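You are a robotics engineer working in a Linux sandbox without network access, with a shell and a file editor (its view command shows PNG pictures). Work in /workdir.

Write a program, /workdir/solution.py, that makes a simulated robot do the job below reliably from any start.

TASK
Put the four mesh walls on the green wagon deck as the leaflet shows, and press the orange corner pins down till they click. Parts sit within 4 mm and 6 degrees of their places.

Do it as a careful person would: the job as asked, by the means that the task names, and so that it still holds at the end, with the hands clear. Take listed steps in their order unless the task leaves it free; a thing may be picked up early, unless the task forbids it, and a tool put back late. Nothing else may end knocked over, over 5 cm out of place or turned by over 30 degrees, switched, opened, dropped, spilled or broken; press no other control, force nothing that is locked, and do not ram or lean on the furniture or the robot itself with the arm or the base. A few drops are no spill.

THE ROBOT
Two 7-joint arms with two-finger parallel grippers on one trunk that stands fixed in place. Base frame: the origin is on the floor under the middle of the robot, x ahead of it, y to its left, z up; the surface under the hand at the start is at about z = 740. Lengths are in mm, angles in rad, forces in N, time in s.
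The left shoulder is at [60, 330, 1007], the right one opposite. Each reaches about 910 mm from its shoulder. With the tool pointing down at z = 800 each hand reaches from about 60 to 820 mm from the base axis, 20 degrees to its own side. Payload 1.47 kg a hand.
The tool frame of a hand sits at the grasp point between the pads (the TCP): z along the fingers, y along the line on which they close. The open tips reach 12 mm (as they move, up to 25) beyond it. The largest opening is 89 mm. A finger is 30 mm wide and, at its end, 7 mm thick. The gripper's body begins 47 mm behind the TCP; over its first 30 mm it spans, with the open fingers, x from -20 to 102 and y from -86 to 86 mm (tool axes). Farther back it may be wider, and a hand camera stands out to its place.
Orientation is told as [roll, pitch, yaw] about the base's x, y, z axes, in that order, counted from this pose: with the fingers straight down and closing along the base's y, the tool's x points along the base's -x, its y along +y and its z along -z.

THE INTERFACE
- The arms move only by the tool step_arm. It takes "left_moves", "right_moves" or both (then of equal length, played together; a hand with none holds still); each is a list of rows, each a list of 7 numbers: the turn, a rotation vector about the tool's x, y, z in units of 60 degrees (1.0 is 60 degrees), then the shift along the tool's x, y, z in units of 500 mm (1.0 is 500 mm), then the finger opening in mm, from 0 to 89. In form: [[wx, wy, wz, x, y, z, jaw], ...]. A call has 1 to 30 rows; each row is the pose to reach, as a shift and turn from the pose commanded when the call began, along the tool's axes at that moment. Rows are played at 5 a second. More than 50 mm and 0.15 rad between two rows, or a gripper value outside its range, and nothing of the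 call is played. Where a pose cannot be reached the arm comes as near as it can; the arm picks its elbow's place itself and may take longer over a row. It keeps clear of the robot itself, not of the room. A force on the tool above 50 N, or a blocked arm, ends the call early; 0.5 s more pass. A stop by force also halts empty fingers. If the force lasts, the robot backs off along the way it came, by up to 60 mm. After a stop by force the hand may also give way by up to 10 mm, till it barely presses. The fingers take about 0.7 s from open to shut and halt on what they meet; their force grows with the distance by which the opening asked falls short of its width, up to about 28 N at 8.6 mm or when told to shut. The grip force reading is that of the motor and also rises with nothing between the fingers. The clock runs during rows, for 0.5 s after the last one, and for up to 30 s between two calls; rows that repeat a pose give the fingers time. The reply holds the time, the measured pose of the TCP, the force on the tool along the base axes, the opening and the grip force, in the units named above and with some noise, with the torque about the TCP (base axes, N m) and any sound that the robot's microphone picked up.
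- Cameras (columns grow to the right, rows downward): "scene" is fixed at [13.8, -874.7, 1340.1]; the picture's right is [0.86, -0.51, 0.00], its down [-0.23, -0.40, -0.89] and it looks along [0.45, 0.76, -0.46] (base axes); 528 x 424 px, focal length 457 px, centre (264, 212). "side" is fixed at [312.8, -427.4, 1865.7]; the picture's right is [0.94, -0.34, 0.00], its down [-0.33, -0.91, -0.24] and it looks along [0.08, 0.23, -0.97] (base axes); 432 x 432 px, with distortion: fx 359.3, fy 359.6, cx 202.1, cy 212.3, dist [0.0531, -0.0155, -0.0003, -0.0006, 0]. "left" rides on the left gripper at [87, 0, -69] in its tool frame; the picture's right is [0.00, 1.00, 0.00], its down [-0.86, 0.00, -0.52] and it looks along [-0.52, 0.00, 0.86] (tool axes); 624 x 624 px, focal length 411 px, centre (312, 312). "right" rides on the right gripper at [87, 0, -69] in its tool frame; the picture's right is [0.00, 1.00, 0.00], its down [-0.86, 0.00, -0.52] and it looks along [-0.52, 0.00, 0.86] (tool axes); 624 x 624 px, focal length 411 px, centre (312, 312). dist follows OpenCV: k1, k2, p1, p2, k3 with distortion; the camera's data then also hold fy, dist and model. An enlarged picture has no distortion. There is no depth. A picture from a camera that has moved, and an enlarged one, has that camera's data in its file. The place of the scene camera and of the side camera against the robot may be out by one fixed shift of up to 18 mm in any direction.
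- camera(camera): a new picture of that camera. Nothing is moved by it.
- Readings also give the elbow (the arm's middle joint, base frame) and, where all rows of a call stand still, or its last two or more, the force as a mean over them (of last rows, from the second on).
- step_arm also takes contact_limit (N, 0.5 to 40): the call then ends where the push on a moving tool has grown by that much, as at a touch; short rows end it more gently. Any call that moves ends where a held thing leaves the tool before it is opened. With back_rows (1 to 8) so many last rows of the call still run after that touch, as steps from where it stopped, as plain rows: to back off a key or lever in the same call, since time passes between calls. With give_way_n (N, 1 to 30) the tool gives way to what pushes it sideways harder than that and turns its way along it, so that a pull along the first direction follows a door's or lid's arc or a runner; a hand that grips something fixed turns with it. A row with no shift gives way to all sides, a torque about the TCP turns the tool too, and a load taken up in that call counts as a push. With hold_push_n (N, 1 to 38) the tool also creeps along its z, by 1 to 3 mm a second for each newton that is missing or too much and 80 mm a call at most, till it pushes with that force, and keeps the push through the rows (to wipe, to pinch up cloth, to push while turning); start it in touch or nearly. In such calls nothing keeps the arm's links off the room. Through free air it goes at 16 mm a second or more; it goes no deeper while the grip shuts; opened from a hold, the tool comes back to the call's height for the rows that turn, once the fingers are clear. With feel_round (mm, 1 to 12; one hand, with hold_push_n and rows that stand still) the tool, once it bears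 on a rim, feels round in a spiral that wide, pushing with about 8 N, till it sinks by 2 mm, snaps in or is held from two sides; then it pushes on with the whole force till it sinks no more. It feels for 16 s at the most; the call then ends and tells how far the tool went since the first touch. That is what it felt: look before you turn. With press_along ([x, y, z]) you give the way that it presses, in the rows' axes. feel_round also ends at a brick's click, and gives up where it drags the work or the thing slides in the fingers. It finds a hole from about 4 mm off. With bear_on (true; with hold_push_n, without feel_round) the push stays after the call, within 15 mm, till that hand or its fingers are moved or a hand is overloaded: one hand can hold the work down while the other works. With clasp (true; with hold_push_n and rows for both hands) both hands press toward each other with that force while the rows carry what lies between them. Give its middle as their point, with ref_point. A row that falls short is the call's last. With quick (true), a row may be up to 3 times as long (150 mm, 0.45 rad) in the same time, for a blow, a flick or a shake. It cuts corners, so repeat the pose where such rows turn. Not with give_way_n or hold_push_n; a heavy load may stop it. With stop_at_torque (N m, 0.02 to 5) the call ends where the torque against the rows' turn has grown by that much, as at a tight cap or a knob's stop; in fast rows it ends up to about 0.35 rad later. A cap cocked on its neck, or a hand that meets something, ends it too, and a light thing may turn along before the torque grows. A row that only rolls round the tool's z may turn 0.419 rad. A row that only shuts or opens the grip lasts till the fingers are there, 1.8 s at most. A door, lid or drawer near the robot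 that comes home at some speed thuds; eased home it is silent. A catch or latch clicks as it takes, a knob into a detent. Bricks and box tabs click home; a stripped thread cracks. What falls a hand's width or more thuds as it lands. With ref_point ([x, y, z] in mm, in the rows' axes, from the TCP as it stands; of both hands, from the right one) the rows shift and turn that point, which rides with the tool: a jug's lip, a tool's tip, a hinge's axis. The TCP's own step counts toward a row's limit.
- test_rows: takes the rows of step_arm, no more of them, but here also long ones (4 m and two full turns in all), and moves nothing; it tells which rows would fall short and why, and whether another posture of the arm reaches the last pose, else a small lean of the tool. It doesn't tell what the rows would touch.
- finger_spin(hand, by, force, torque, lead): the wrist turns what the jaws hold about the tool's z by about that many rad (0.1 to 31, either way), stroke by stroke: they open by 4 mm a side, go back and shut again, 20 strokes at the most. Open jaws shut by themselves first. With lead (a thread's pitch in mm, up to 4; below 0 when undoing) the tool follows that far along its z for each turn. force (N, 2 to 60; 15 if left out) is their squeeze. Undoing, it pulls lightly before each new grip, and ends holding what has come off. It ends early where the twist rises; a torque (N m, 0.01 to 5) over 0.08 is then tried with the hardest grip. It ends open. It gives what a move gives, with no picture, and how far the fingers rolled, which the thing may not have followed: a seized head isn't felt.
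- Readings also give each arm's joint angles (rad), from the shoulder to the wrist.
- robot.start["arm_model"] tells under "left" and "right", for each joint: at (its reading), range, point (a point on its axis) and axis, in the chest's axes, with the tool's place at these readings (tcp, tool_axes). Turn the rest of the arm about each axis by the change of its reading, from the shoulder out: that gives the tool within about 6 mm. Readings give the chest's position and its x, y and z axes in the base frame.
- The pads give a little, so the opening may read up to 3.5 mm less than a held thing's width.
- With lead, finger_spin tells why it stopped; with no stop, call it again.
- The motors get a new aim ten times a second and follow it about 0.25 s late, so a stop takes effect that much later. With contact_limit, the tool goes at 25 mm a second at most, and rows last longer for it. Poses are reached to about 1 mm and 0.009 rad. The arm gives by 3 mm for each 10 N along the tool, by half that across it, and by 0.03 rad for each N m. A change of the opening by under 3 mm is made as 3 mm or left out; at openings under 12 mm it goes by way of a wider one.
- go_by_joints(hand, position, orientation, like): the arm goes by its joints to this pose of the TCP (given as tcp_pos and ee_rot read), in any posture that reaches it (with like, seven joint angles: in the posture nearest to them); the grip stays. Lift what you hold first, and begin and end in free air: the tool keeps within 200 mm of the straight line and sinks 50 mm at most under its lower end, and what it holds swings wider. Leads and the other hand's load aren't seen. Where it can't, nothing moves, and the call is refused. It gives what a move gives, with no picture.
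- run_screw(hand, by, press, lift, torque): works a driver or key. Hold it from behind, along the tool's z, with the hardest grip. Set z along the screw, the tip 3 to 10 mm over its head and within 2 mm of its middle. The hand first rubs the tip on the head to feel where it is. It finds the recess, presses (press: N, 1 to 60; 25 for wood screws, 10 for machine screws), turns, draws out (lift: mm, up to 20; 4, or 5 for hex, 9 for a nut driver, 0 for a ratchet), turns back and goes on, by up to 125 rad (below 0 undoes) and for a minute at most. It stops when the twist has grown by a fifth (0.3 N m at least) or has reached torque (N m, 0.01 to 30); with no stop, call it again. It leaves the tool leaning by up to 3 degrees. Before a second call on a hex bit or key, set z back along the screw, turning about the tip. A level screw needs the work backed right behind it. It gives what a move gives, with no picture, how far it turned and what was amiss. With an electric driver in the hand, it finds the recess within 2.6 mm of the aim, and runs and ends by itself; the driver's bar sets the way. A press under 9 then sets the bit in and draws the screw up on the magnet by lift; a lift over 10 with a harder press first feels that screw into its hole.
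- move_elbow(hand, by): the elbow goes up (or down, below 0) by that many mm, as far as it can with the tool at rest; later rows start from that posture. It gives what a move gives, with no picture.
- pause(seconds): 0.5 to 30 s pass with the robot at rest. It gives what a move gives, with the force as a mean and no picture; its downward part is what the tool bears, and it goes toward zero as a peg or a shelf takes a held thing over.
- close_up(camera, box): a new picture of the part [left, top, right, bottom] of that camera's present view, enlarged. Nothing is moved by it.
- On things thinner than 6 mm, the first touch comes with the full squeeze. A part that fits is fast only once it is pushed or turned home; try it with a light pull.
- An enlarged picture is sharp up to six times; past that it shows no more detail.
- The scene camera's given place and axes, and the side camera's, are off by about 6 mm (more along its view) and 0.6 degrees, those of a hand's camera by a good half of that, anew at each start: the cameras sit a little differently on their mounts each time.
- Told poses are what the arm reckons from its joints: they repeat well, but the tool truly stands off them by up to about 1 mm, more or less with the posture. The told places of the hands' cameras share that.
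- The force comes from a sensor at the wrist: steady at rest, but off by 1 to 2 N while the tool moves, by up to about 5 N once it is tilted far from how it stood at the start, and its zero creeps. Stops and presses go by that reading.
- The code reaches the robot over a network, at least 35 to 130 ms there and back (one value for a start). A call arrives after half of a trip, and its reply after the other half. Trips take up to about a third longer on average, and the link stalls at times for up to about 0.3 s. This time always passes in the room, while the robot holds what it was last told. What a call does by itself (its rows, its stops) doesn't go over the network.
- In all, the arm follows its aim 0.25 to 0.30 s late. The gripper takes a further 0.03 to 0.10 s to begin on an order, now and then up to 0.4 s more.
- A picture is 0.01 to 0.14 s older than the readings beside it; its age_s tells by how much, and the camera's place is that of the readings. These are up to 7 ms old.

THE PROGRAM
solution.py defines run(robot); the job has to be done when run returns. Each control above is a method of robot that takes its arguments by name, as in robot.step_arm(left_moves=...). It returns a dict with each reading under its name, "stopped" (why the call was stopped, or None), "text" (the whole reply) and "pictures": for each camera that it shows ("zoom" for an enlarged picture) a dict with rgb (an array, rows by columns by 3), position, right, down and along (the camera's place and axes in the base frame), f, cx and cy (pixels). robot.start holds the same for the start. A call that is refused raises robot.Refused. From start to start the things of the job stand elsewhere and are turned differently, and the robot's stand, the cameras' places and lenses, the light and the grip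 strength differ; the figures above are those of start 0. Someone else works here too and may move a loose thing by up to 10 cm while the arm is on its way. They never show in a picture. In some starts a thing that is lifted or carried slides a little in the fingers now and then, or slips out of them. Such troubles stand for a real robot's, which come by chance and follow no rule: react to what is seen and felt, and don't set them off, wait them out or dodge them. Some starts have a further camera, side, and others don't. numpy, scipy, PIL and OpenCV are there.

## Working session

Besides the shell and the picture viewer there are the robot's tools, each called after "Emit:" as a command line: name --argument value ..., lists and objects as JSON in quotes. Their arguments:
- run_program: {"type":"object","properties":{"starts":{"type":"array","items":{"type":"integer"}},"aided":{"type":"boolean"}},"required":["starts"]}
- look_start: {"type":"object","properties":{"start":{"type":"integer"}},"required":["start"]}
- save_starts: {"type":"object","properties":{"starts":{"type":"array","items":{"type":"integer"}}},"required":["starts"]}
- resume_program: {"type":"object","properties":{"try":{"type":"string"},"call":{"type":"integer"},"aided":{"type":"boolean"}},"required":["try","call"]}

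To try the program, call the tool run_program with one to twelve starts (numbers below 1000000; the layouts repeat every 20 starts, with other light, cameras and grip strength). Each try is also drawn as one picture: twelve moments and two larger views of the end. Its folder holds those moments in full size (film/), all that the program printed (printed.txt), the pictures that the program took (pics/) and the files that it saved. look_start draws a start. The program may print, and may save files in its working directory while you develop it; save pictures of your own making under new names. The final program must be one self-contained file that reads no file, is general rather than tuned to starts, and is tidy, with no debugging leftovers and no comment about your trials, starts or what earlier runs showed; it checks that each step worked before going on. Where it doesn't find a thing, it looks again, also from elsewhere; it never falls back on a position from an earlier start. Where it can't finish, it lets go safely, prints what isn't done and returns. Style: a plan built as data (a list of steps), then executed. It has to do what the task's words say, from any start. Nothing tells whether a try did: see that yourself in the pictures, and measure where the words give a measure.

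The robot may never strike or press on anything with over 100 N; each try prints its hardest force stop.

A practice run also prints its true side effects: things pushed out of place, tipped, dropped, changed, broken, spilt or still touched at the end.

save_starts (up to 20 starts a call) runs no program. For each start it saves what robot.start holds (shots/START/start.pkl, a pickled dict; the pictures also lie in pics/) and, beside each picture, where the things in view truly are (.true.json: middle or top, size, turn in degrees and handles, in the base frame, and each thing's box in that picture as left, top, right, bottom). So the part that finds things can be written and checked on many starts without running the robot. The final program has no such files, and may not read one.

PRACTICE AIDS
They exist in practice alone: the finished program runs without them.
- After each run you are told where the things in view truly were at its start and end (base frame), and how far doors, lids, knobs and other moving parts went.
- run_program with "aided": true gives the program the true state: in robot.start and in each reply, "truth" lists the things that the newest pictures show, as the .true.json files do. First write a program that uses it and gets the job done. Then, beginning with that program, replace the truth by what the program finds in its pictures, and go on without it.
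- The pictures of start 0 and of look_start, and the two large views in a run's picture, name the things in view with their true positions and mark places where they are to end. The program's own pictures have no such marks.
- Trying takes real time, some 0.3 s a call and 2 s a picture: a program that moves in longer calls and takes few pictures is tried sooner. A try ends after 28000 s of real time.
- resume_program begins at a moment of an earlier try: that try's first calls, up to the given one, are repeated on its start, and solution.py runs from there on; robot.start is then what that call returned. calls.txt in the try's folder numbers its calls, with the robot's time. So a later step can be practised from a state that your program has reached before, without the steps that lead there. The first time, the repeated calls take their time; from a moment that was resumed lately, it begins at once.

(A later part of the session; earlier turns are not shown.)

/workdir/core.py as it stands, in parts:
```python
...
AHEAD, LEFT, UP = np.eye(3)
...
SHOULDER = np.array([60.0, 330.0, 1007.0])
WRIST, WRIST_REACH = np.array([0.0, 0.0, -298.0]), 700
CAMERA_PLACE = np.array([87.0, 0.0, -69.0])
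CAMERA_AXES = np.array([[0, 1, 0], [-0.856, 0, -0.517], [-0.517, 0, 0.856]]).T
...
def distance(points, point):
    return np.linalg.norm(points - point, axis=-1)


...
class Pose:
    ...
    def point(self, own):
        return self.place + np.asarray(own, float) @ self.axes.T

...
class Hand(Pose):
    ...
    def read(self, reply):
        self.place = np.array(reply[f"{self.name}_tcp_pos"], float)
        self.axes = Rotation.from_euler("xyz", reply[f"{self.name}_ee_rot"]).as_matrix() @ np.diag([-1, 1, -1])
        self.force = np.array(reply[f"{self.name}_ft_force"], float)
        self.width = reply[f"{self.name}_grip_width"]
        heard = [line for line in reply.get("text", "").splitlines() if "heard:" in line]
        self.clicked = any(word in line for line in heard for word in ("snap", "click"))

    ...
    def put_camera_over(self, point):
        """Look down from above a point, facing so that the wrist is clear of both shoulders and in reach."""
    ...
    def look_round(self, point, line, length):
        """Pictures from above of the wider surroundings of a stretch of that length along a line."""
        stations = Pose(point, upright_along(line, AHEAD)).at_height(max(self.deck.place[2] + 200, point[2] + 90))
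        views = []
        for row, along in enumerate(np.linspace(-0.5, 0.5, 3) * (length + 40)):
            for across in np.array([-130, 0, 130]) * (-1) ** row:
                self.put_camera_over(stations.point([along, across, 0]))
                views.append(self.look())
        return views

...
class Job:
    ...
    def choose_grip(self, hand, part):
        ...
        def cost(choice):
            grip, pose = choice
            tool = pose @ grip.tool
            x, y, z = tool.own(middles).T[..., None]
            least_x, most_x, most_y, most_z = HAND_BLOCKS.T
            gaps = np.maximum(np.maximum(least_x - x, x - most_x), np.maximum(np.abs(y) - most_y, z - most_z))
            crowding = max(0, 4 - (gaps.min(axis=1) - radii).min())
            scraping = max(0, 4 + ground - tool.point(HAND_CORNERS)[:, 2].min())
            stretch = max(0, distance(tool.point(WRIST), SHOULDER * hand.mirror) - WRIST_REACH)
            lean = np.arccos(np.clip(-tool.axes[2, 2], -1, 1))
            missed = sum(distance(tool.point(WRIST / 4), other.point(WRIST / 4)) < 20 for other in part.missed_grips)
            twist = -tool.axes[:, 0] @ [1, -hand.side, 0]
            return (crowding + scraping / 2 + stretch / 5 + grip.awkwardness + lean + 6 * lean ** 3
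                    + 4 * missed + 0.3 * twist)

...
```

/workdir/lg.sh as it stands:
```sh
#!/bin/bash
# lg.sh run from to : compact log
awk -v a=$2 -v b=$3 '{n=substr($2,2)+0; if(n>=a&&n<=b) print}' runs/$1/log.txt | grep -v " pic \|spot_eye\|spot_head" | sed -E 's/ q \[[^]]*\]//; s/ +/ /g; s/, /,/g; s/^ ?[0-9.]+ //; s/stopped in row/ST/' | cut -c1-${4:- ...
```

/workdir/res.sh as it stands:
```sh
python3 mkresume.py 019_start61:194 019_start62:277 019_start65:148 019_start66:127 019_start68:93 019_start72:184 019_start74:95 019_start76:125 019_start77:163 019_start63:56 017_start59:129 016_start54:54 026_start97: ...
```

Emit:
resume_program --try "027_start6" --call 216

```text
start 6: the program ran to its end; ended at 579 s after 198 calls; force stops 1, the hardest at 63 N; side effects: none; picture: runs/032_start6/film.png
truly, at the start (base frame, mm): short mesh end middle [369.0, 385.0, 811.0], turned 0.0 degrees; long mesh side middle [551.0, 320.0, 811.0], turned -90.0 degrees; short mesh end middle [369.0, -185.0, 811.0], turned 0.0 degrees; long mesh side middle [551.0, -120.0, 811.0], turned -90.0 degrees; corner pin middle [308.0, 465.0, 819.0], turned -90.0 degrees; corner pin middle [398.0, 465.0, 819.0], turned -90.0 degrees; corner pin middle [308.0, -265.0, 819.0], turned -90.0 degrees; corner pin middle [398.0, -265.0, 819.0], turned -90.0 degrees; wagon deck middle [374.0, 100.0, 762.0], turned -90.0 degrees; wagon bed kit board middle [403.0, 100.0, 768.0], turned -90.0 degrees
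truly, at the end (base frame, mm): short mesh end middle [374.0, 301.0, 813.0], turned 0.0 degrees; long mesh side middle [489.0, 100.0, 813.0], turned -90.0 degrees; short mesh end middle [375.0, -100.0, 813.0], turned 0.0 degrees; long mesh side middle [259.0, 100.0, 813.0], turned -90.0 degrees; corner pin middle [239.0, 381.0, 755.0], turned 101.0 degrees; corner pin middle [398.0, 465.0, 819.0], turned -90.0 degrees; corner pin middle [308.0, -265.0, 819.0], turned -90.0 degrees; corner pin middle [398.0, -265.0, 819.0], turned -90.0 degrees
the near left pin: the left hand cannot get to its place
the near left pin: the left hand cannot get to its place
the near left pin: the left hand was stopped on its way
the near left pin: the left hand cannot get to its place
the near left pin: the left hand was stopped on its way
the near left pin: the left hand cannot get to its place
the near left pin: the left hand cannot get to its place
the near left pin: the left hand was stopped on its way
the near left pin False 578.8 198
```

```bash
cd /workdir && ./lg.sh 032_start6 0 200 200 | grep -v "w 8[89]\|climb\|truth" | head -120
```

```text
#1 step l [ 258.5 300.4 1039.3] [-0.001,0.002,-1.569] F [0.4,-0.3,0.1] T [0.07,0.07,0.0] w 46.8 
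#1 STEP the near left pin
#6 pinpoint (.,[305.12,464.5,872.11],[1.0,-0.0,0.0],.) -> None
#6 sight (WNone,.,P([305.1,464.5,881.1] [180.0,0.0,0.0])) -> None
#24 find_head ([9],[305.12,464.5,870.11],260,(arr,arr,arr)) -> [183.12,366.5,748.11]
#24 fit_pin ([9],[305.12,464.5,870.11],(arr,arr,arr)) -> P([172.6,363.7,746.3] [-0.0,-80.5,-165.0])
#30 SHORT left P([116.4,157.9,1070.5] [-180.0,-17.2,75.0]) by [-15. 210. 1.] [ 0.09 -0.1 2.39]
#33 SHORT left P([200.5,180.3,1070.5] [-180.0,-17.2,75.0]) by [-99. 188. 1.] [ 0.09 -0.1 2.39]
#44 find_head ([9],[183.12,366.5,748.11],260,(arr,arr,arr)) -> [184.12,365.5,744.11]
#44 fit_pin ([9],[183.12,366.5,748.11],(arr,arr,arr)) -> P([173.8,362.4,741.9] [0.0,-78.6,-163.2])
#44 choose_grip (.,.,WNone) -> (Grip(P([18.7,0.0,14.3] [180.0,-80.0,180.0])),P([173.8,362.4,741.9] [0.0,-78.6,-163.2]))
#45 step l [181.5 365.1 893.2] [-0.003,0.029,-2.852] F [0.3,-0.5,0.0] T [0.09,0.06,0.0] w 31.6 
#46 step l [181.6 365.1 887.5] [-0.003,0.029,-2.852] F [0.1,-0.4,0.2] T [0.06,0.03,0.0] w 31.6 
#46 SHORT left P([182.3,365.0,823.1] [180.0,-1.4,16.8]) by [-1. 0. 64.] [-0. 0. 0.]
#47 step l [181.7 365.1 887.7] [-0.003,0.029,-2.852] F [0.1,-0.4,0.2] T [0.07,0.03,0.0] w 31.6 
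#48 step l [181.6 365.1 887.6] [-0.003,0.029,-2.852] F [0.2,-0.4,0.1] T [0.06,0.04,0.01] w 31.6 
#49 step l [181.7 365.1 887.7] [-0.003,0.029,-2.852] F [0.2,-0.4,0.2] T [0.06,0.05,0.01] w 31.6 
#50 step l [181.7 365.1 887.7] [-0.003,0.029,-2.852] F [0.1,-0.4,0.1] T [0.06,0.02,0.01] w 31.6 
#51 step l [181.7 365.1 887.7] [-0.003,0.029,-2.852] F [0.1,-0.5,0.0] T [0.08,0.04,0.01] w 31.6 
#52 step l [181.7 365.1 887.7] [-0.003,0.029,-2.852] F [0.1,-0.5,0.2] T [0.08,0.04,0.01] w 31.6 
#52 grasp (.,P([183.7,365.4,763.1] [180.0,-1.4,16.8]),20,32,.) TROUBLE the left hand cannot get to its place
#53 step l [181.7 365.2 887.6] [0.003,0.023,-2.852] F [0.3,-0.5,0.0] T [0.09,0.06,0.01] w 51.5 
#54 step l [ 181.5 364.6 1002.5] [0.003,0.023,-2.854] F [0.4,-0.7,-0.1] T [0.12,0.08,-0.01] w 51.5 
#55 SHORT left P([9.0,496.2,1070.5] [180.0,-17.2,-30.0]) by [123. -94. -49.] [-0.02 -0.2 -0.58]
#57 SHORT left P([100.8,403.1,1070.5] [180.0,-17.2,-90.0]) by [ 31. -1. -49.] [-0.13 -0.18 -1.62]
#59 SHORT left P([107.0,161.6,1070.5] [180.0,-17.2,60.0]) by [ 24. 229. -47.] [ 0.12 -0.16 0.95]
#61 SHORT left P([205.4,180.5,1070.5] [-180.0,-17.2,75.0]) by [-75. 211. -47.] [ 0.14 -0.14 1.21]
#63 SHORT left P([184.1,428.2,1070.5] [180.0,-17.2,-90.0]) by [-50. -35. -44.] [-0.12 -0.15 -1.54]
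#65 SHORT left P([102.2,534.3,1070.5] [180.0,-17.2,-45.0]) by [ 32. -141. -44.] [-0.05 -0.17 -0.75]
#72 find_head ([9],[184.12,365.5,744.11],260,(arr,arr,arr)) -> [181.12,365.5,733.11]
#72 fit_pin ([9],[184.12,365.5,744.11],(arr,arr,arr)) -> P([170.5,362.6,732.2] [0.0,-85.1,-164.7])
#72 choose_grip (.,.,WNone) -> (Grip(P([19.0,0.0,1.0] [0.0,-90.0,0.0])),P([170.5,362.6,732.2] [0.0,-85.1,-164.7]))
#73 step l [189.1 355.1 917.9] [0.035,0.124,3.044] F [0.2,-0.8,0.1] T [0.13,0.05,0.01] w 31.6 
#73 SHORT left P([159.3,359.5,880.7] [180.0,-4.9,15.3]) by [30. -4. 37.] [0.03 0.04 0.37]
#74 step l [189.1 355. 917.7] [0.035,0.124,3.044] F [0.3,-0.5,0.2] T [0.09,0.05,0.01] w 31.6 
#74 SHORT left P([165.0,361.1,811.0] [180.0,-4.9,15.3]) by [ 24. -6. 107.] [0.03 0.04 0.37]
#75 step l [189.1 355. 917.7] [0.035,0.124,3.044] F [0.2,-0.5,0.0] T [0.08,0.04,0.01] w 31.6 
#76 step l [189.1 355. 917.7] [0.035,0.124,3.044] F [0.3,-0.5,0.1] T [0.07,0.06,0.01] w 31.6 
#77 step l [189.1 355. 917.7] [0.035,0.124,3.044] F [0.2,-0.5,0.2] T [0.08,0.04,0.02] w 31.6 
#78 step l [189.1 355. 917.7] [0.035,0.124,3.044] F [0.3,-0.4,0.0] T [0.07,0.06,0.01] w 31.6 
#79 step l [189.1 355. 917.7] [0.035,0.124,3.044] F [0.4,-0.5,0.2] T [0.08,0.07,0.01] w 31.6 
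#80 step l [189.1 355. 917.7] [0.035,0.124,3.044] F [0.2,-0.6,0.1] T [0.1,0.05,0.02] w 31.6 
#80 grasp (.,P([170.0,362.5,751.2] [180.0,-4.9,15.3]),20,32,.) TROUBLE the left hand cannot get to its place
#81 step l [189.1 355. 917.7] [0.035,0.124,3.044] F [0.2,-0.5,0.3] T [0.08,0.05,0.01] w 51.5 
#82 step l [ 189.4 354.5 1002.5] [0.035,0.124,3.044] F [0.2,-0.4,-0.2] T [0.07,0.03,0.01] w 51.5 
#85 SHORT left P([8.7,499.4,1070.5] [180.0,-17.2,-30.0]) by [ 151. -121. -57.] [-0.01 -0.14 -0.35]
#87 SHORT left P([97.2,405.3,1070.5] [180.0,-17.2,-90.0]) by [ 57. -25. -53.] [-0.08 -0.12 -1.27]
#89 SHORT left P([115.2,156.6,1070.5] [-180.0,-17.2,75.0]) by [ 39. 224. -53.] [ 0.11 -0.1 1.61]
#91 SHORT left P([199.1,179.5,1070.5] [-180.0,-17.2,75.0]) by [-19. 83. -22.] [ 0.05 -0.04 0.66]
#103 find_head ([9],[181.12,365.5,733.11],260,(arr,arr,arr)) -> [182.12,366.5,739.11]
#103 fit_pin ([9],[181.12,365.5,733.11],(arr,arr,arr)) -> P([171.9,363.7,736.0] [0.0,-73.6,-164.7])
#103 choose_grip (.,.,WNone) -> (Grip(P([17.9,0.0,17.5] [180.0,-70.0,180.0])),P([171.9,363.7,736.0] [41.4,-67.9,151.7]))
#104 step l [182.6 405. 882.8] [0.251,-0.056,-2.964] F [0.3,-0.7,0.0] T [0.12,0.06,-0.01] w 31.6 
#105 step l [183.7 387.6 816.3] [0.251,-0.045,-2.967] F [0.2,-0.2,-0.3] T [0.02,0.04,-0.01] w 31.6 
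#106 step l [183.1 379.1 787.8] [0.249,-0.051,-2.965] F [0.2,-0.1,-0.6] T [0.0,0.06,0.0] w 31.6 
#107 step l [182.9 379.1 787.7] [0.249,-0.051,-2.965] F [0.3,-0.2,-0.6] T [0.01,0.06,0.0] w 31.6 
#108 step l [183. 379.1 787.7] [0.249,-0.051,-2.965] F [0.4,-0.2,-0.5] T [0.02,0.08,-0.01] w 31.6 
#109 step l [183. 379.1 787.7] [0.249,-0.051,-2.965] F [0.4,-0.3,-0.4] T [0.03,0.07,0.0] w 31.6 
#110 step l [183. 379.1 787.7] [0.249,-0.051,-2.965] F [0.2,-0.2,-0.6] T [0.02,0.06,0.0] w 31.6 
#111 step l [183. 379.1 787.7] [0.249,-0.051,-2.965] F [0.2,-0.2,-0.3] T [0.03,0.06,0.0] w 31.6 
#111 grasp (.,P([182.2,371.3,757.5] [165.6,3.0,10.2]),20,32,.) TROUBLE the left hand cannot get to its place
#112 step l [183. 379.1 787.7] [0.249,-0.051,-2.965] F [0.4,-0.2,-0.3] T [0.02,0.08,0.0] w 51.5 
#113 step l [ 183.5 379.4 1002.4] [0.251,-0.054,-2.965] F [0.4,-0.5,-0.2] T [0.08,0.07,-0.02] w 51.5 
#119 SHORT left P([-0.4,248.8,1070.5] [180.0,-17.2,45.0]) by [ 67. 139. 0.] [ 0.09 -0.23 1.19]
#121 SHORT left P([120.6,189.3,1070.5] [180.0,-17.2,90.0]) by [-54. 199. 0.] [ 0.19 -0.19 1.97]
#123 SHORT left P([182.1,429.2,1070.5] [180.0,-17.2,-90.0]) by [-116. -41. 0.] [-0.17 -0.17 -1.15]
#125 SHORT left P([199.3,525.4,1070.5] [180.0,-17.2,-45.0]) by [-133. -137. 0.] [-0.09 -0.22 -0.37]
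#127 SHORT left P([276.0,484.2,1070.5] [180.0,-17.2,-45.0]) by [-209. -96. 0.] [-0.09 -0.22 -0.37]
#129 SHORT left P([258.7,388.0,1070.5] [180.0,-17.2,-90.0]) by [-192. 0. 0.] [-0.17 -0.17 -1.15]
#131 SHORT left P([165.8,156.5,1070.5] [180.0,-17.2,60.0]) by [-99. 232. 0.] [ 0.13 -0.22 1.45]
#132 find_head ([9],[182.12,366.5,739.11],260,(arr,arr,arr)) -> [186.12,367.5,737.11]
#132 fit_pin ([9],[182.12,366.5,739.11],(arr,arr,arr)) -> P([175.4,364.9,737.3] [-180.0,-89.1,13.7])
#132 choose_grip (.,.,WNone) -> (Grip(P([18.7,0.0,14.3] [180.0,-80.0,180.0])),P([175.4,364.9,737.3] [-180.0,-89.1,13.7]))
#133 step l [ 65. 386.5 1078.6] [0.079,0.084,2.733] F [-4.5,-6.4,18.3] T [-0.53,0.01,-0.16] w 33.9 
#133 SHORT left P([213.5,374.2,883.4] [180.0,10.9,13.7]) by [-148. 12. 195.] [0.1 0.27 0.64]
#134 step l [ 65.7 388.2 1077.8] [0.101,0.084,2.737] F [-0.2,-0.3,5.5] T [-0.04,0.05,-0.01] w 37.1 ST 2 (left hand): the force on the tool passed i
#134 grasp (.,P([189.6,368.3,755.8] [180.0,10.9,13.7]),20,32,.) TROUBLE the left hand was stopped on its way
#135 step l [ 65.3 389.2 1078.9] [0.1,0.084,2.742] F [0.1,-0.6,-0.5] T [0.1,0.01,0.01] w 57.7 
#141 SHORT left P([116.1,160.0,1070.5] [-180.0,-17.2,75.0]) by [-12. 207. 1.] [ 0.09 -0.11 2.36]
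#144 SHORT left P([200.6,180.6,1070.5] [-180.0,-17.2,75.0]) by [-96. 186. 1.] [ 0.09 -0.11 2.36]
#155 find_head ([9],[186.12,367.5,737.11],260,(arr,arr,arr)) -> [185.12,366.5,739.11]
#155 fit_pin ([9],[186.12,367.5,737.11],(arr,arr,arr)) -> P([175.0,363.6,736.1] [-0.0,-74.0,-164.0])
#155 choose_grip (.,.,WNone) -> (Grip(P([18.7,0.0,14.3] [180.0,-80.0,180.0])),P([175.0,363.6,736.1] [-42.0,-68.2,-119.8]))
#156 step l [182.1 326.6 882.7] [-0.253,0.11,-2.814] F [0.3,-0.5,-0.2] T [0.08,0.05,0.02] w 31.6 
#157 step l [182.5 329.9 869.2] [-0.257,0.112,-2.817] F [0.5,-0.6,0.2] T [0.09,0.08,0.03] w 31.6 
#157 SHORT left P([183.4,345.1,815.1] [-165.5,-6.3,18.6]) by [ -1. -15. 54.] [-0. -0. -0.]
#158 step l [183.8 337.4 840. ] [-0.251,0.11,-2.815] F [0.2,-0.5,0.6] T [0.06,0.04,0.02] w 31.6 
#159 step l [185.2 338.1 838.6] [-0.258,0.103,-2.817] F [0.4,-0.5,0.5] T [0.07,0.07,0.03] w 31.6 
#160 step l [185.2 338. 836.6] [-0.258,0.103,-2.817] F [0.5,-0.7,0.6] T [0.09,0.08,0.04] w 31.6 
#161 step l [186.5 338.2 834.6] [-0.258,0.103,-2.815] F [0.4,-0.5,0.6] T [0.05,0.07,0.04] w 31.6 
#162 step l [186.9 338.9 832.6] [-0.266,0.098,-2.817] F [0.4,-0.6,0.4] T [0.09,0.07,0.03] w 31.6 
#163 step l [187.9 338.6 831.3] [-0.266,0.098,-2.817] F [0.2,-0.2,0.7] T [0.01,0.05,0.02] w 31.6 
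#163 grasp (.,P([184.7,361.3,757.4] [-165.5,-6.3,18.6]),20,32,.) TROUBLE the left hand cannot get to its place
#164 step l [187.8 338.6 831.2] [-0.266,0.098,-2.817] F [0.2,-0.2,0.6] T [0.02,0.04,0.02] w 51.5 
#165 step l [187.9 339.4 879.2] [-0.264,0.099,-2.819] F [0.3,-0.1,0.5] T [0.01,0.06,0.02] w 51.5 
#166 SHORT left P([-31.5,372.0,1070.5] [180.0,-17.2,-15.0]) by [ 220. -33. -191.] [-0.26 -0.21 -0.63]
#168 SHORT left P([141.8,228.3,1070.5] [180.0,-17.2,90.0]) by [ 38. 90. -156.] [ 0.01 -0.29 0.96]
#170 SHORT left P([223.2,172.0,1070.5] [180.0,-17.2,60.0]) by [ -43. 145. -155.] [-0.06 -0.27 0.44]
#184 find_head ([9],[185.12,366.5,739.11],260,(arr,arr,arr)) -> [185.12,366.5,750.11]
#184 fit_pin ([9],[185.12,366.5,739.11],(arr,arr,arr)) -> P([174.7,363.4,748.6] [0.0,-82.2,-163.4])
#184 choose_grip (.,.,WNone) -> (Grip(P([18.7,0.0,-2.3] [0.0,-80.0,0.0])),P([174.7,363.4,748.6] [0.0,-82.2,-163.4]))
#185 step l [196.9 378.5 945.4] [0.002,0.307,2.864] F [0.0,-0.7,0.3] T [0.13,0.02,0.04] w 31.6 
#185 SHORT left P([131.9,350.6,890.6] [180.0,-17.8,16.6]) by [65. 28. 55.] [ 0. -0. 0.57]
#186 step l [196.7 378.2 946.1] [0.002,0.307,2.862] F [0.4,-1.0,0.1] T [0.15,0.07,0.04] w 31.6 
#186 SHORT left P([152.5,356.7,824.0] [180.0,-17.8,16.6]) by [ 44. 21. 122.] [ 0. -0. 0.57]
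#187 step l [194.8 376.6 930.4] [-0.002,0.307,2.911] F [-0.1,-0.7,0.2] T [0.12,0.0,0.05] w 31.6 
#188 step l [194.8 376.6 930.4] [0.0,0.307,2.913] F [-0.2,-0.5,0.3] T [0.1,0.0,0.04] w 31.6 
#189 step l [194.8 376.6 930.4] [0.0,0.307,2.913] F [-0.2,-0.6,0.1] T [0.11,-0.01,0.05] w 31.6 
#190 step l [194.8 376.6 930.4] [0.0,0.307,2.913] F [-0.3,-0.6,0.3] T [0.11,-0.02,0.05] w 31.6 
#191 step l [194.8 376.6 930.4] [0.0,0.307,2.913] F [-0.2,-0.7,0.4] T [0.12,-0.02,0.05] w 31.6 
#192 step l [194.8 376.6 930.4] [0.0,0.307,2.913] F [-0.2,-0.6,0.2] T [0.1,-0.01,0.04] w 31.6 
#192 grasp (.,P([170.1,362.0,766.8] [180.0,-17.8,16.6]),20,32,.) TROUBLE the left hand cannot get to its place
#193 step l [194.8 376.6 930.4] [0.0,0.307,2.913] F [-0.2,-0.6,0.2] T [0.11,-0.01,0.04] w 51.5 
#194 step l [ 195.2 377. 1002.4] [-0.002,0.307,2.911] F [-0.1,-1.0,0.1] T [0.15,-0.01,0.06] w 51.5 
#196 carry_out (.,the near left pin) -> False
```

View /workdir/runs/032_start6/film.png

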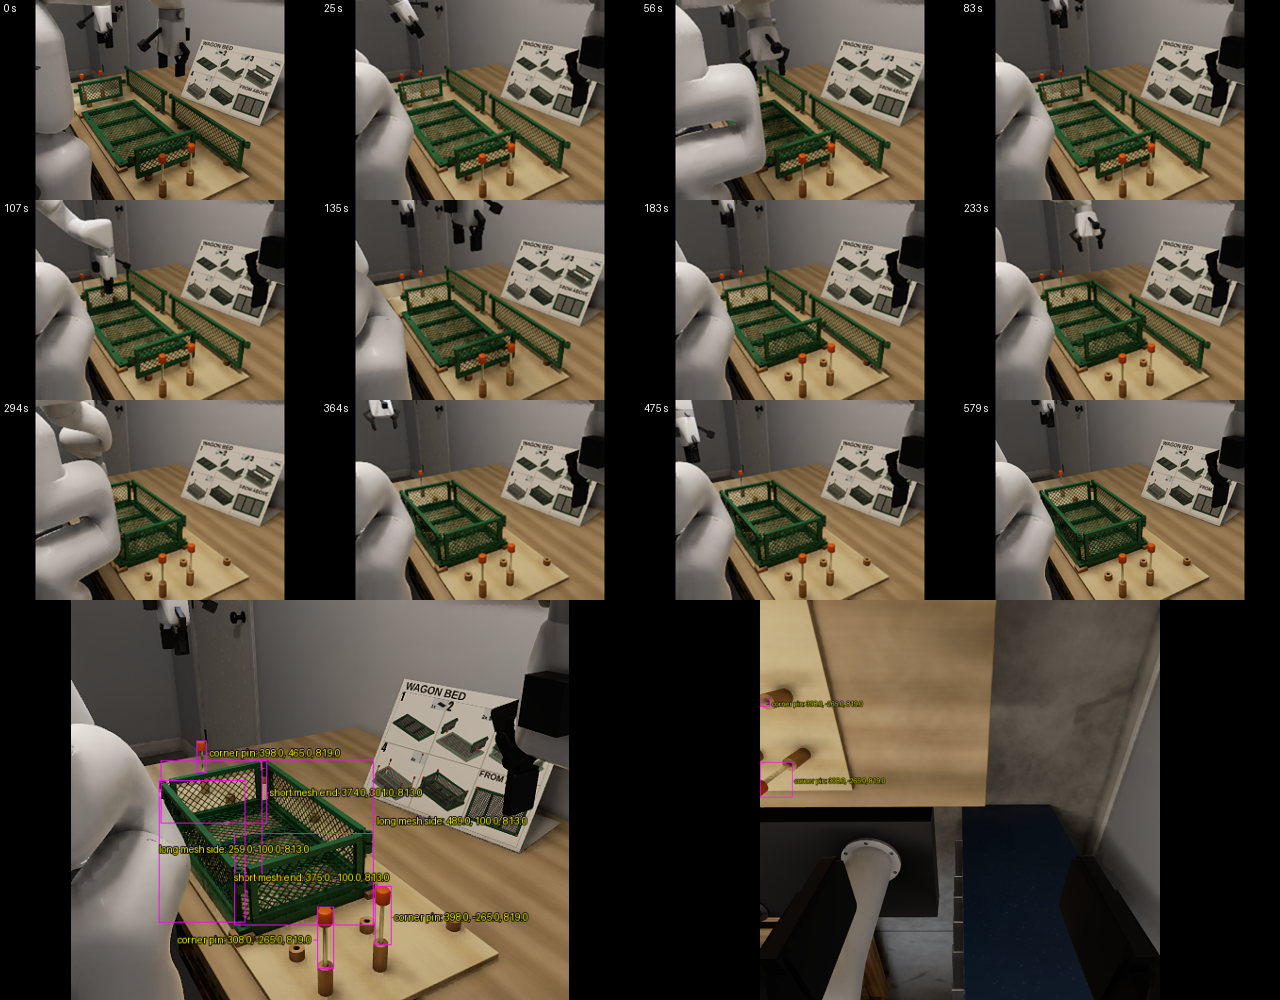

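```bash
cd /workdir && ./lg.sh 030_start9 0 220 180 | grep -v "w 8[89]\|climb\|truth" | head -150
```

```text
#1 step l [ 259.4 101. 1038.8] [-0.005,-0.004,-1.569] F [-0.5,0.2,-0.2] T [-0.03,-0.08,-0.01] w 46.8 
#1 STEP the near left pin
#5 pinpoint (.,[306.32,265.1,871.56],[1.0,0.0,0.0],.) -> None
#5 sight (WNone,.,P([306.3,265.1,880.6] [180.0,0.0,0.0])) -> None
#25 find_head ([9],[306.32,265.1,869.56],260,(arr,arr,arr)) -> [267.32,117.1,851.56]
#25 fit_pin ([9],[306.32,265.1,869.56],(arr,arr,arr)) -> P([266.0,111.1,860.7] [180.0,-33.7,77.6])
#43 find_head ([9],[267.32,117.1,851.56],260,(arr,arr,arr)) -> [268.32,119.1,853.56]
#43 fit_pin ([9],[267.32,117.1,851.56],(arr,arr,arr)) -> P([267.1,113.5,863.0] [180.0,-31.3,77.2])
#43 choose_grip (.,.,WNone) -> (Grip(P([-9.5,0.0,-5.5] [0.0,30.0,0.0])),P([267.1,113.5,863.0] [-171.1,30.1,-85.4]))
#44 step l [ 322.1 115.2 1035.8] [-0.003,0.002,3.142] F [-0.4,-0.2,-0.4] T [0.03,-0.07,-0.01] w 31.9 
#45 step l [ 248.5 118.5 1001.1] [-0.134,-0.004,1.571] F [-0.5,0.0,-0.2] T [0.0,-0.09,-0.01] w 31.9 
#46 step l [256.9 119.2 931.8] [-0.134,-0.005,1.572] F [-0.4,0.1,-0.2] T [-0.02,-0.08,-0.01] w 31.9 
#47 step l [263.9 117.9 893.9] [-0.14,0.0,1.571] F [-0.5,0.2,-0.5] T [-0.02,-0.09,-0.02] w 31.5 ST 7 (left hand): the force on the tool changed 
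#47 grasp (.,P([265.8,119.0,872.4] [-172.3,0.4,-89.8]),20,32,.) TROUBLE the fingers met something on their way in
#48 step l [263. 118.7 893.7] [-0.136,-0.012,1.58] F [-0.6,0.2,-0.5] T [-0.03,-0.12,-0.02] w 52.1 
#49 step l [ 263.8 118.6 1001.5] [-0.136,-0.01,1.58] F [-0.2,0.1,-0.7] T [-0.01,-0.06,-0.02] w 52.1 
#68 find_head ([9],[268.32,119.1,853.56],260,(arr,arr,arr)) -> [267.32,118.1,852.56]
#68 fit_pin ([9],[268.32,119.1,853.56],(arr,arr,arr)) -> P([265.8,112.4,861.8] [180.0,-32.6,75.6])
#68 choose_grip (.,.,WNone) -> (Grip(P([-12.2,0.0,-3.6] [0.0,40.0,0.0])),P([265.8,112.4,861.8] [-162.3,27.8,-70.0]))
#69 step l [222.7 138. 993.1] [-0.279,0.185,1.717] F [-0.3,0.3,-0.5] T [-0.05,-0.08,-0.01] w 31.5 
#70 step l [243.9 129.4 927.9] [-0.276,0.184,1.721] F [-0.2,0.3,-0.5] T [-0.06,-0.07,-0.02] w 31.5 
#71 step l [258.8 121.9 877.6] [-0.276,0.185,1.721] F [-0.5,0.0,-0.5] T [-0.01,-0.1,0.0] w 31.5 
#72 step l [260.3 120.9 875.5] [-0.274,0.185,1.721] F [-0.9,0.2,-0.5] T [-0.03,-0.12,0.0] w 31.9 ST 3 (left hand): the force on the tool changed 
#73 step l [258.4 124.4 872.6] [-0.271,0.174,1.722] F [-3.0,8.4,0.2] T [0.12,-0.06,0.01] w 0.0 
#73 grasp (.,P([261.7,120.7,870.5] [-164.1,-10.6,-81.4]),20,32,.) TROUBLE the fingers did not close on it
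#74 step l [258.5 124.9 873.2] [-0.271,0.174,1.722] F [-0.4,2.0,1.8] T [-0.05,-0.1,0.0] w 19.9 
#75 step l [ 258.6 122.5 1003.6] [-0.279,0.185,1.722] F [-0.6,0.3,-0.4] T [-0.06,-0.12,-0.02] w 19.9 
#93 find_head ([9],[267.32,118.1,852.56],260,(arr,arr,arr)) -> [206.32,144.1,750.56]
#93 fit_pin ([9],[267.32,118.1,852.56],(arr,arr,arr)) -> P([199.2,135.8,749.5] [0.0,-84.7,-130.5])
#111 find_head ([9],[206.32,144.1,750.56],260,(arr,arr,arr)) -> [206.32,144.1,748.56]
#111 fit_pin ([9],[206.32,144.1,750.56],(arr,arr,arr)) -> P([199.3,135.8,747.0] [-0.0,-81.7,-130.1])
#111 choose_grip (.,.,WNone) -> (Grip(P([-18.7,0.0,14.3] [180.0,80.0,180.0])),P([199.3,135.8,747.0] [-60.6,72.9,-11.7]))
#112 step l [270.7 117.1 981.1] [0.002,-0.002,3.138] F [-0.5,0.5,-0.3] T [-0.07,-0.08,0.0] w 32.3 
#113 step l [180.3 172.1 892.3] [-0.26,0.024,0.829] F [-0.4,0.7,-0.3] T [-0.11,-0.08,-0.01] w 32.3 
#114 step l [188.6 164.2 855.8] [-0.255,0.026,0.829] F [-0.5,0.4,-0.1] T [-0.05,-0.09,0.0] w 32.3 
#114 SHORT left P([192.7,159.1,824.9] [-165.2,-1.4,-132.7]) by [-4. 5. 31.] [-0. -0. -0.]
#115 step l [190.4 161.7 849. ] [-0.251,0.023,0.827] F [-0.4,0.4,-0.5] T [-0.07,-0.09,0.0] w 32.3 
#116 step l [192.2 159.8 842. ] [-0.25,0.021,0.827] F [-0.4,0.4,-0.4] T [-0.06,-0.09,0.01] w 32.3 
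#117 step l [194. 157.3 835.4] [-0.243,0.017,0.827] F [-0.2,0.3,-0.2] T [-0.04,-0.05,-0.01] w 32.3 
#118 step l [196. 154.9 828.9] [-0.243,0.016,0.827] F [-0.3,0.3,-0.2] T [-0.05,-0.07,-0.01] w 32.3 
#119 step l [197.9 152.9 821.9] [-0.238,0.023,0.829] F [0.0,0.7,-0.5] T [-0.12,-0.03,-0.02] w 32.3 
#120 step l [199.3 151. 815.2] [-0.235,0.019,0.827] F [-0.2,0.6,-0.4] T [-0.1,-0.05,-0.02] w 32.3 
#120 grasp (.,P([203.0,147.7,766.9] [-165.2,-1.4,-132.7]),20,32,.) TROUBLE the left hand cannot get to its place
#121 step l [199.3 151. 815.2] [-0.235,0.019,0.827] F [-0.2,0.6,-0.4] T [-0.1,-0.06,-0.02] w 52.5 
#122 step l [ 199. 150.8 1001.4] [-0.235,0.019,0.827] F [-0.3,0.5,-0.3] T [-0.08,-0.07,-0.01] w 52.5 
#141 find_head ([9],[206.32,144.1,748.56],260,(arr,arr,arr)) -> [206.32,145.1,748.56]
#141 fit_pin ([9],[206.32,144.1,748.56],(arr,arr,arr)) -> P([199.2,136.9,747.2] [0.0,-83.1,-131.0])
#141 choose_grip (.,.,WNone) -> (Grip(P([-18.7,0.0,-2.3] [0.0,80.0,0.0])),P([199.2,136.9,747.2] [-0.0,83.1,49.0]))
#142 step l [186.4 52.1 979.7] [0.002,0.004,-3.142] F [-0.1,0.2,-0.6] T [-0.04,-0.02,0.0] w 32.3 
#143 step l [171.1 105.3 890.4] [0.003,-0.29,0.852] F [-0.3,0.4,-0.4] T [-0.03,-0.07,-0.03] w 32.3 
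#144 step l [184.1 121.5 823.4] [0.003,-0.3,0.854] F [0.0,0.1,-0.6] T [0.01,-0.03,-0.02] w 32.3 
#145 step l [194.8 131.4 772.8] [0.002,-0.29,0.855] F [-0.1,0.2,-0.5] T [-0.01,-0.04,-0.02] w 32.3 
#146 step l [196.6 131.5 767.8] [0.002,-0.29,0.855] F [-0.2,0.5,0.7] T [-0.03,-0.07,-0.02] w 32.3 ST 4 (left hand): the force on the tool changed 
#147 step l [196.7 131.3 768.2] [0.0,-0.29,0.855] F [0.3,-0.3,0.8] T [-0.08,-0.11,-0.03] w 19.9 
#147 grasp (.,P([196.2,133.4,765.5] [-180.0,16.9,-131.0]),20,32,.) -> None
#148 step l [196. 131.7 797.6] [0.002,-0.29,0.855] F [-0.1,0.2,-1.2] T [-0.01,-0.05,-0.02] w 19.9 
#149 step l [ 194.6 131.9 1161.9] [0.0,-0.295,0.862] F [-0.3,0.1,-0.8] T [0.01,-0.06,-0.02] w 19.9 
#150 step l [ 360.2 -109. 1161.7] [0.017,1.398,1.587] F [-0.1,0.0,-0.9] T [-0.09,-0.02,0.02] w 19.9 
#151 step l [ 359.9 -108.9 1124.6] [0.015,1.398,1.583] F [-0.1,0.0,-0.7] T [-0.05,-0.02,0.02] w 19.9 
#153 step r [ 359.7 -190.1 1047.4] [0.387,-1.564,1.178] F [-0.4,0.6,0.2] T [-0.05,-0.08,-0.04] w 55.6 
#154 step r [ 360.1 -130.7 1048.2] [1.759,-1.565,-0.192] F [-0.4,0.2,-0.1] T [-0.01,-0.08,-0.04] w 55.6 
#155 step r [ 360.1 -130.8 1048.2] [1.758,-1.565,-0.19] F [-0.5,0.2,0.0] T [-0.03,-0.08,-0.05] w 55.6 
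#156 step r [ 358.8 -129.8 1047.2] [1.754,-1.565,-0.187] F [-0.5,0.3,0.0] T [-0.03,-0.08,-0.06] w 55.6 
#157 step r [ 360. -130.6 1047.3] [1.763,-1.565,-0.196] F [-0.4,0.5,0.0] T [-0.03,-0.08,-0.04] w 55.6 
#158 step r [ 359.8 -130.5 1047.2] [2.911,-1.569,-1.344] F [-2.1,0.2,0.0] T [-0.04,0.02,-0.05] w 5.2 
#158 grasp (.,P([359.6,-130.5,1047.6] [124.2,89.8,-145.9]),6) -> None
#159 step l [ 360. -108.8 1124.8] [-0.025,1.398,1.544] F [-0.1,-0.1,-0.2] T [-0.04,-0.02,0.02] w 59.6 
#160 step l [ 359.9 -44.8 1136. ] [-0.026,1.398,1.543] F [-0.1,-0.1,-0.4] T [-0.06,-0.02,0.02] w 60.1 
#161 step l [ 359.1 85.8 1135.7] [-0.024,1.398,1.545] F [0.0,-0.3,-0.1] T [-0.03,-0.01,0.0] w 60.1 
#162 go_b l [ 380.3 520.1 1100.2] [-0.002,0.002,-3.14] F [-0.3,0.6,-0.3] T [-0.07,-0.06,0.0] w 60.1 
#162 hand_over (.,.,WP([-73.7,0.0,-0.0] [-0.0,90.0,0.0]),P([0.0,0.0,73.7] [0.0,-90.0,0.0]),6) -> None
#163 step l [ 358.9 -0.7 1172.7] [0.0,0.0,3.135] F [0.1,0.4,-0.5] T [-0.06,0.01,-0.01] w 59.6 
#164 step l [ 359.7 -130.7 1167.3] [0.0,-0.002,3.138] F [-0.4,0.1,0.1] T [-0.01,-0.06,0.0] w 55.6 
#165 step l [ 360.4 -130.2 1106.4] [-0.002,-0.004,3.138] F [-0.4,0.3,-0.5] T [-0.04,-0.07,0.0] w 55.6 
#166 step l [ 360.4 -129.9 1106.6] [-0.002,-0.004,3.138] F [-0.6,2.1,0.1] T [0.01,-0.1,0.01] w 19.5 
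#166 grasp (.,P([359.8,-130.6,1106.9] [-179.9,0.0,-0.2]),20) -> None
#167 step r [ 360. -131. 1047.3] [-2.845,-1.564,-1.871] F [-0.6,0.6,-0.2] T [0.0,-0.08,-0.07] w 60.5 
#168 step r [ 359.7 -195.8 1047.3] [-2.88,-1.566,-1.838] F [-0.6,0.4,0.0] T [-0.03,-0.07,-0.06] w 60.5 
#169 step r [ 360.2 -326.6 1047.3] [-2.801,-1.566,-1.911] F [-0.3,0.3,-0.1] T [-0.02,-0.07,-0.03] w 60.5 
#170 step r [ 360.5 -326.1 1070.4] [-2.609,-1.567,-2.105] F [-0.7,0.6,-0.2] T [0.0,-0.07,-0.07] w 60.5 
#171 go_b r [ 379.9 -520.3 1100.2] [-0.004,0.0,-3.136] F [-0.3,0.8,-0.1] T [-0.15,-0.04,0.03] w 60.5 
#171 hand_over (.,.,WP([0.0,0.0,-14.0] [0.0,0.0,90.0]),P([0.0,0.0,14.0] [0.0,0.0,-90.0]),20) -> None
#172 step l [ 257.7 100.9 1039.4] [0.002,0.002,-1.569] F [-0.1,0.3,-0.5] T [-0.04,-0.03,-0.01] w 19.5 
#173 held_pin_reach (.,.) -> 119.00
#174 step l [ 258.3 100.7 1010.7] [0.002,0.002,-1.571] F [-0.2,0.4,-0.6] T [-0.06,-0.05,0.0] w 19.5 
#175 held_pin_reach (.,.) -> 119.00
#175 spot_tip (.,[258.54,100.94,891.7]) -> [259.56,101.78,891.7]
#176 step l [ 258.7 99.5 1002.9] [0.002,0.003,-1.571] F [-0.3,0.6,-0.6] T [-0.08,-0.06,0.0] w 19.5 
#177 step l [ 259.1 98.4 1003.2] [0.002,0.002,-1.571] F [-0.2,0.6,-0.7] T [-0.09,-0.04,0.0] w 19.5 
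#178 step l [ 258. 99.4 1003. ] [0.002,0.002,-1.569] F [-0.2,0.4,-0.6] T [-0.06,-0.04,0.0] w 19.5 
#179 step l [258.5 99. 943. ] [0.003,0.002,-1.569] F [0.0,0.3,-0.6] T [-0.13,-0.08,-0.01] w 19.5 ST 14 (left hand): the force on the tool changed
#180 held_pin_reach (.,.) -> 119.20
#180 thread_pin (.,.,P([258.5,101.1,871.6] [180.0,0.0,90.1])) -> None
#181 step l [258.6 99. 943. ] [0.002,0.002,-1.569] F [-0.3,0.6,-0.6] T [-0.09,-0.06,-0.01] w 39.9 
#182 step l [ 258. 99.6 1002.1] [0.003,0.002,-1.569] F [-0.3,0.4,-0.6] T [-0.05,-0.06,-0.01] w 39.9 
#186 pinpoint (.,[258.51,101.09,952.56],[1.0,0.0,0.0],.) -> [258.31,99.54,948.82]
#186 sight (WP([0.0,0.0,-14.0] [0.0,0.0,90.0]),.,P([258.5,101.1,961.6] [180.0,0.0,90.1])) -> P([258.3,99.5,957.8] [180.0,0.0,0.0])
#187 step l [ 258.8 100.8 1049.7] [0.0,0.0,-1.573] F [-0.2,0.4,-0.8] T [-0.06,-0.04,0.0] w 0.0 
#188 step l [258. 101.7 993.9] [-0.002,-0.004,-1.564] F [-0.3,0.5,-0.6] T [-0.07,-0.05,0.01] w 0.0 
#189 step l [258.5 100.7 994. ] [-0.002,-0.004,-1.564] F [-0.2,0.5,-0.6] T [-0.07,-0.04,0.0] w 0.0 
#190 step l [258.5 100.8 994. ] [-0.002,-0.004,-1.573] F [-0.3,0.4,-0.7] T [-0.06,-0.06,0.0] w 0.0 
#191 step l [259. 101.3 981.7] [-0.002,-0.004,-1.573] F [0.0,0.2,-0.6] T [-0.03,-0.01,-0.01] w 0.0 ST 5 (left hand): the force on the tool changed 
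#192 step l [259.1 100.7 978.5] [0.0,-0.005,-1.574] F [-0.2,0.3,4.3] T [-0.04,-0.03,0.0] w 0.0 
#193 step l [259.5 100.7 974.6] [0.004,-0.002,-1.574] F [-0.3,0.5,9.3] T [-0.07,-0.04,-0.01] w 0.0 
#194 step l [259.7 99.2 973.5] [0.01,-0.005,-1.574] F [-0.3,0.6,17.6] T [-0.08,0.02,0.0] w 0.0 
#195 step l [258.4 100.4 966.4] [0.006,-0.004,-1.574] F [0.1,0.8,15.4] T [-0.08,0.0,-0.01] w 0.0 
#196 step l [258.5 101.4 960.4] [0.008,-0.004,-1.574] F [0.0,0.5,15.0] T [-0.07,-0.01,0.0] w 0.0 
#197 step l [258.6 101.1 954.6] [0.0,-0.007,-1.567] F [0.2,0.7,14.6] T [-0.08,-0.08,0.0] w 0.0 
#198 step l [258.6 100.9 948.4] [0.0,-0.007,-1.567] F [0.3,0.9,14.3] T [-0.05,-0.05,0.0] w 0.0 
#199 step l [258.9 101.4 942.5] [-0.003,0.002,-1.567] F [0.3,0.5,15.1] T [-0.07,-0.05,0.0] w 0.0 
#200 step l [258.5 101.3 936.2] [-0.003,0.002,-1.567] F [0.4,0.9,14.0] T [-0.1,-0.06,0.0] w 0.0 
#201 step l [258.2 101.4 930. ] [-0.003,0.004,-1.567] F [0.8,0.4,13.6] T [-0.02,-0.02,0.0] w 0.0 
#202 step l [259.1 100.7 924.4] [-0.003,0.002,-1.567] F [0.5,1.2,14.9] T [-0.08,-0.06,0.0] w 0.0 
#203 step l [259.6 101.4 918.4] [-0.003,0.002,-1.567] F [0.9,1.6,15.9] T [-0.07,-0.04,0.01] w 0.0 heard: snap
#204 step l [259.5 101.4 917.2] [-0.001,0.002,-1.567] F [0.3,2.0,19.0] T [-0.01,-0.05,0.01] w 0.0 
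#204 press_pin (.,.,957.82,P([258.5,101.1,871.6] [180.0,0.0,90.1])) -> True
#205 step l [ 257.3 103.1 1007.5] [-0.01,0.005,-1.576] F [0.1,0.4,-0.8] T [-0.06,0.0,-0.01] w 0.0 
#209 pinpoint (.,[258.51,101.09,884.2],[1.0,0.0,0.0],.) -> [258.64,100.35,884.14]
#209 sight (WP([0.0,0.0,-14.0] [0.0,0.0,90.0]),.,P([258.5,101.1,893.2] [180.0,0.0,90.1])) -> P([258.6,100.4,893.1] [180.0,0.0,0.0])
#209 carry_out (.,the near left pin) -> True
```

```bash
cd /workdir && ./lg.sh 031_start14 0 100 180 | grep -v "w 8[89]\|climb\|truth" | head -70; grep -c SHORT runs/029_start0/log.txt; grep SHORT runs/029_start0/log.txt
```

```text
#1 step l [ 357.7 250.1 1040. ] [0.004,-0.005,-1.567] F [0.3,-0.1,0.0] T [0.01,0.04,0.0] w 46.8 
#1 STEP the near left pin
#5 pinpoint (.,[409.86,413.62,872.34],[1.0,0.0,0.0],.) -> None
#5 sight (WNone,.,P([409.9,413.6,881.3] [180.0,0.0,0.0])) -> None
#23 find_head ([9],[409.86,413.62,870.34],260,(arr,arr,arr)) -> [367.86,265.62,855.34]
#23 fit_pin ([9],[409.86,413.62,870.34],(arr,arr,arr)) -> P([366.6,260.5,865.0] [-180.0,-28.8,76.0])
#41 find_head ([9],[367.86,265.62,855.34],260,(arr,arr,arr)) -> [367.86,267.62,855.34]
#41 fit_pin ([9],[367.86,265.62,855.34],(arr,arr,arr)) -> P([366.6,262.5,865.0] [-180.0,-28.8,76.0])
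#41 choose_grip (.,.,WNone) -> (Grip(P([-9.5,0.0,-5.5] [0.0,30.0,0.0])),P([366.6,262.5,865.0] [-171.9,27.8,-86.9]))
#42 step l [ 430.9 263.6 1037.1] [0.0,-0.002,3.142] F [0.2,-0.3,-0.2] T [0.05,0.04,0.01] w 32.5 
#43 step l [ 350.2 274.1 1003.9] [-0.126,0.031,1.555] F [0.0,-0.4,-0.3] T [0.05,-0.01,0.02] w 32.5 
#44 step l [357.4 269.4 933.2] [-0.124,0.032,1.555] F [0.1,-0.4,-0.3] T [0.05,0.01,0.01] w 32.5 
#45 step l [364. 268.9 893.9] [-0.122,0.04,1.545] F [0.2,-0.1,-0.3] T [0.02,0.04,0.0] w 32.5 ST 7 (left hand): the force on the tool changed 
#45 grasp (.,P([365.5,268.3,874.2] [-172.8,-2.0,-91.0]),20,32,.) TROUBLE the fingers met something on their way in
#46 step l [363.1 269.3 893.1] [-0.124,0.04,1.545] F [0.1,-0.1,-0.3] T [0.01,0.01,0.0] w 52.0 
#47 step l [ 363. 268.8 1002.5] [-0.124,0.04,1.545] F [0.2,-0.1,-0.4] T [0.01,0.02,0.0] w 52.0 
#66 find_head ([9],[367.86,267.62,855.34],260,(arr,arr,arr)) -> [368.86,267.62,853.34]
#66 fit_pin ([9],[367.86,267.62,855.34],(arr,arr,arr)) -> P([367.6,262.5,863.0] [-180.0,-28.8,76.0])
#66 choose_grip (.,.,WNone) -> (Grip(P([-14.6,0.0,-1.2] [0.0,50.0,0.0])),P([367.6,262.5,863.0] [-171.9,27.8,-86.9]))
#67 step l [ 290.6 218.4 1030.6] [0.004,-0.002,3.136] F [0.3,-0.3,-0.2] T [0.04,0.04,0.0] w 32.0 
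#68 step l [351.9 323.7 990.3] [-0.135,0.373,1.51] F [0.2,-0.6,-0.6] T [0.05,0.01,0.0] w 32.0 
#69 step l [359.5 297.2 925.7] [-0.136,0.384,1.506] F [0.3,-0.5,-0.6] T [0.04,0.03,0.0] w 32.0 
#70 step l [365.8 278.3 878.3] [-0.136,0.384,1.508] F [0.0,-0.2,-0.5] T [0.03,0.01,0.01] w 32.0 
#71 step l [367. 272.9 867.6] [-0.136,0.384,1.508] F [0.6,0.0,-0.6] T [0.03,0.02,0.01] w 32.0 
#72 step l [366.1 273.9 866.7] [-0.131,0.382,1.506] F [-3.4,2.3,1.3] T [0.15,0.16,-0.11] w 19.5 
#72 grasp (.,P([366.8,274.8,870.8] [-172.3,-21.8,-93.6]),20,32,.) -> None
#73 step l [367.4 273. 896.9] [-0.133,0.381,1.506] F [0.4,-0.5,-0.7] T [0.05,0.05,-0.01] w 19.5 
#74 step l [ 367.2 272.6 1162.4] [-0.133,0.381,1.506] F [0.2,-0.5,-0.9] T [0.04,0.03,0.0] w 19.5 
#75 step l [ 360.9 -118.3 1161.8] [0.002,0.867,1.572] F [1.0,-0.6,-1.3] T [-0.04,0.1,-0.11] w 19.5 
#76 step l [ 360.3 -118. 1119. ] [0.002,0.876,1.574] F [1.0,-0.5,-1.1] T [-0.02,0.1,-0.12] w 19.5 
#78 step r [ 360.4 -189.6 1047.4] [-0.349,-1.567,1.922] F [-0.1,0.3,0.5] T [-0.07,-0.01,-0.06] w 56.0 
#79 step r [ 359.4 -130.4 1047.1] [1.372,-1.566,0.202] F [-0.4,0.2,0.5] T [-0.07,-0.01,-0.11] w 56.0 
#80 step r [ 360.7 -129.7 1047.2] [1.372,-1.566,0.201] F [-0.2,0.3,0.5] T [-0.07,0.0,-0.07] w 56.0 
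#81 step r [ 360.3 -129.6 1047.2] [-0.69,-1.571,2.263] F [-2.2,0.6,0.5] T [-0.11,-0.25,-0.09] w 5.5 
#81 grasp (.,P([360.2,-130.1,1047.2] [159.0,89.8,-110.9]),6) -> None
#82 step l [ 360.8 -118. 1119. ] [-0.009,0.879,1.567] F [1.1,-0.6,-1.0] T [-0.05,0.11,-0.13] w 59.5 
#83 step l [ 360.1 -68. 1160.5] [-0.009,0.882,1.565] F [1.1,-0.9,-1.0] T [-0.02,0.11,-0.12] w 59.5 
#84 step l [ 360.4 62.3 1161.1] [-0.002,0.872,1.575] F [1.1,-0.7,-1.0] T [-0.03,0.1,-0.12] w 59.5 
#85 go_b l [ 380.3 520.6 1100.5] [-0.002,-0.003,-3.14] F [0.6,-0.6,-0.3] T [0.08,0.08,0.0] w 59.5 
#85 hand_over (.,.,WP([-73.7,0.0,-0.0] [-0.0,90.0,0.0]),P([0.0,0.0,73.7] [0.0,-90.0,0.0]),6) -> None
#86 step l [ 359.2 0.2 1172.7] [0.0,0.002,-3.141] F [0.4,0.0,-0.2] T [0.01,0.07,0.0] w 59.5 
#87 step l [ 360.4 -129.8 1166.4] [-0.002,0.002,-3.141] F [0.5,0.0,0.3] T [0.01,0.08,0.01] w 55.5 
#88 step l [ 360. -130.3 1107.2] [0.007,-0.002,-3.142] F [0.4,0.1,-0.1] T [-0.01,0.06,0.0] w 55.5 
#89 step l [ 360.3 -129.4 1107.6] [-0.002,0.002,-3.141] F [0.3,-0.1,-0.4] T [0.02,0.04,0.01] w 55.5 
#90 step l [ 360.2 -129.5 1107.6] [-0.002,0.002,-3.141] F [0.3,-0.1,-0.2] T [0.02,0.05,0.01] w 55.5 
#91 step l [ 360.1 -129.2 1106.6] [-0.002,0.002,-3.141] F [0.1,-0.2,-0.2] T [0.04,0.0,0.0] w 55.5 
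#92 step l [ 360.5 -128.8 1106.7] [-0.003,0.0,-3.14] F [1.0,2.4,0.3] T [0.27,-0.04,0.0] w 19.2 
#92 grasp (.,P([360.3,-129.6,1106.9] [-180.0,0.0,0.1]),20) -> None
#93 step r [ 360.7 -130. 1046.7] [0.737,-1.564,0.838] F [-0.3,0.1,0.5] T [-0.06,-0.01,-0.09] w 60.5 
#94 step r [ 361. -195.3 1046.7] [0.752,-1.564,0.822] F [-0.3,0.7,0.7] T [-0.09,-0.01,-0.09] w 60.5 
#95 step r [ 360.6 -325.6 1047.1] [0.824,-1.564,0.75] F [-0.6,0.7,0.6] T [-0.08,0.0,-0.14] w 60.5 
#96 step r [ 361. -325.3 1069.8] [0.758,-1.564,0.817] F [-0.4,0.3,0.6] T [-0.08,-0.01,-0.11] w 60.5 
#97 go_b r [ 379.9 -520.7 1100.5] [0.002,0.0,-3.136] F [0.1,0.3,0.4] T [-0.05,0.0,0.0] w 60.5 
#97 hand_over (.,.,WP([0.0,0.0,-14.0] [0.0,0.0,90.0]),P([0.0,0.0,14.0] [0.0,0.0,-90.0]),20) -> None
#98 step l [ 357.3 249.3 1038.8] [-0.002,-0.004,-1.567] F [0.2,0.0,-0.1] T [0.0,0.02,0.01] w 19.2 
#99 held_pin_reach (.,.) -> 113.00
#100 step l [ 358. 250.2 1005.7] [-0.002,-0.003,-1.569] F [0.2,-0.1,-0.4] T [0.01,0.03,0.01] w 19.2 
0
```

```bash
cd /workdir && python3 - <<'E'
s=open('core.py').read()
s=s.replace('''WRIST, WRIST_REACH = np.array([0.0, 0.0, -298.0]), 700
''','''WRIST, WRIST_REACH = np.array([0.0, 0.0, -298.0]), (250, 700)
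CLEAR_OF_SHOULDERS_X = 250
''')
s=s.replace('''                self.put_camera_over(stations.point([along, across, 0]))
''','''                station = stations.point([along, across, 0])
                self.put_camera_over(station + max(0, CLEAR_OF_SHOULDERS_X - station[0]) * AHEAD)
''')
s=s.replace('''            stretch = max(0, distance(tool.point(WRIST), SHOULDER * hand.mirror) - WRIST_REACH)
''','''            reach = distance(tool.point(WRIST), SHOULDER * hand.mirror)
            strain = abs(reach - np.clip(reach, *WRIST_REACH))
''').replace("scraping / 2 + stretch / 5","scraping / 2 + strain / 5")
open('core.py','w').write(s)
E
sh res.sh
```

```text
(no output)
```

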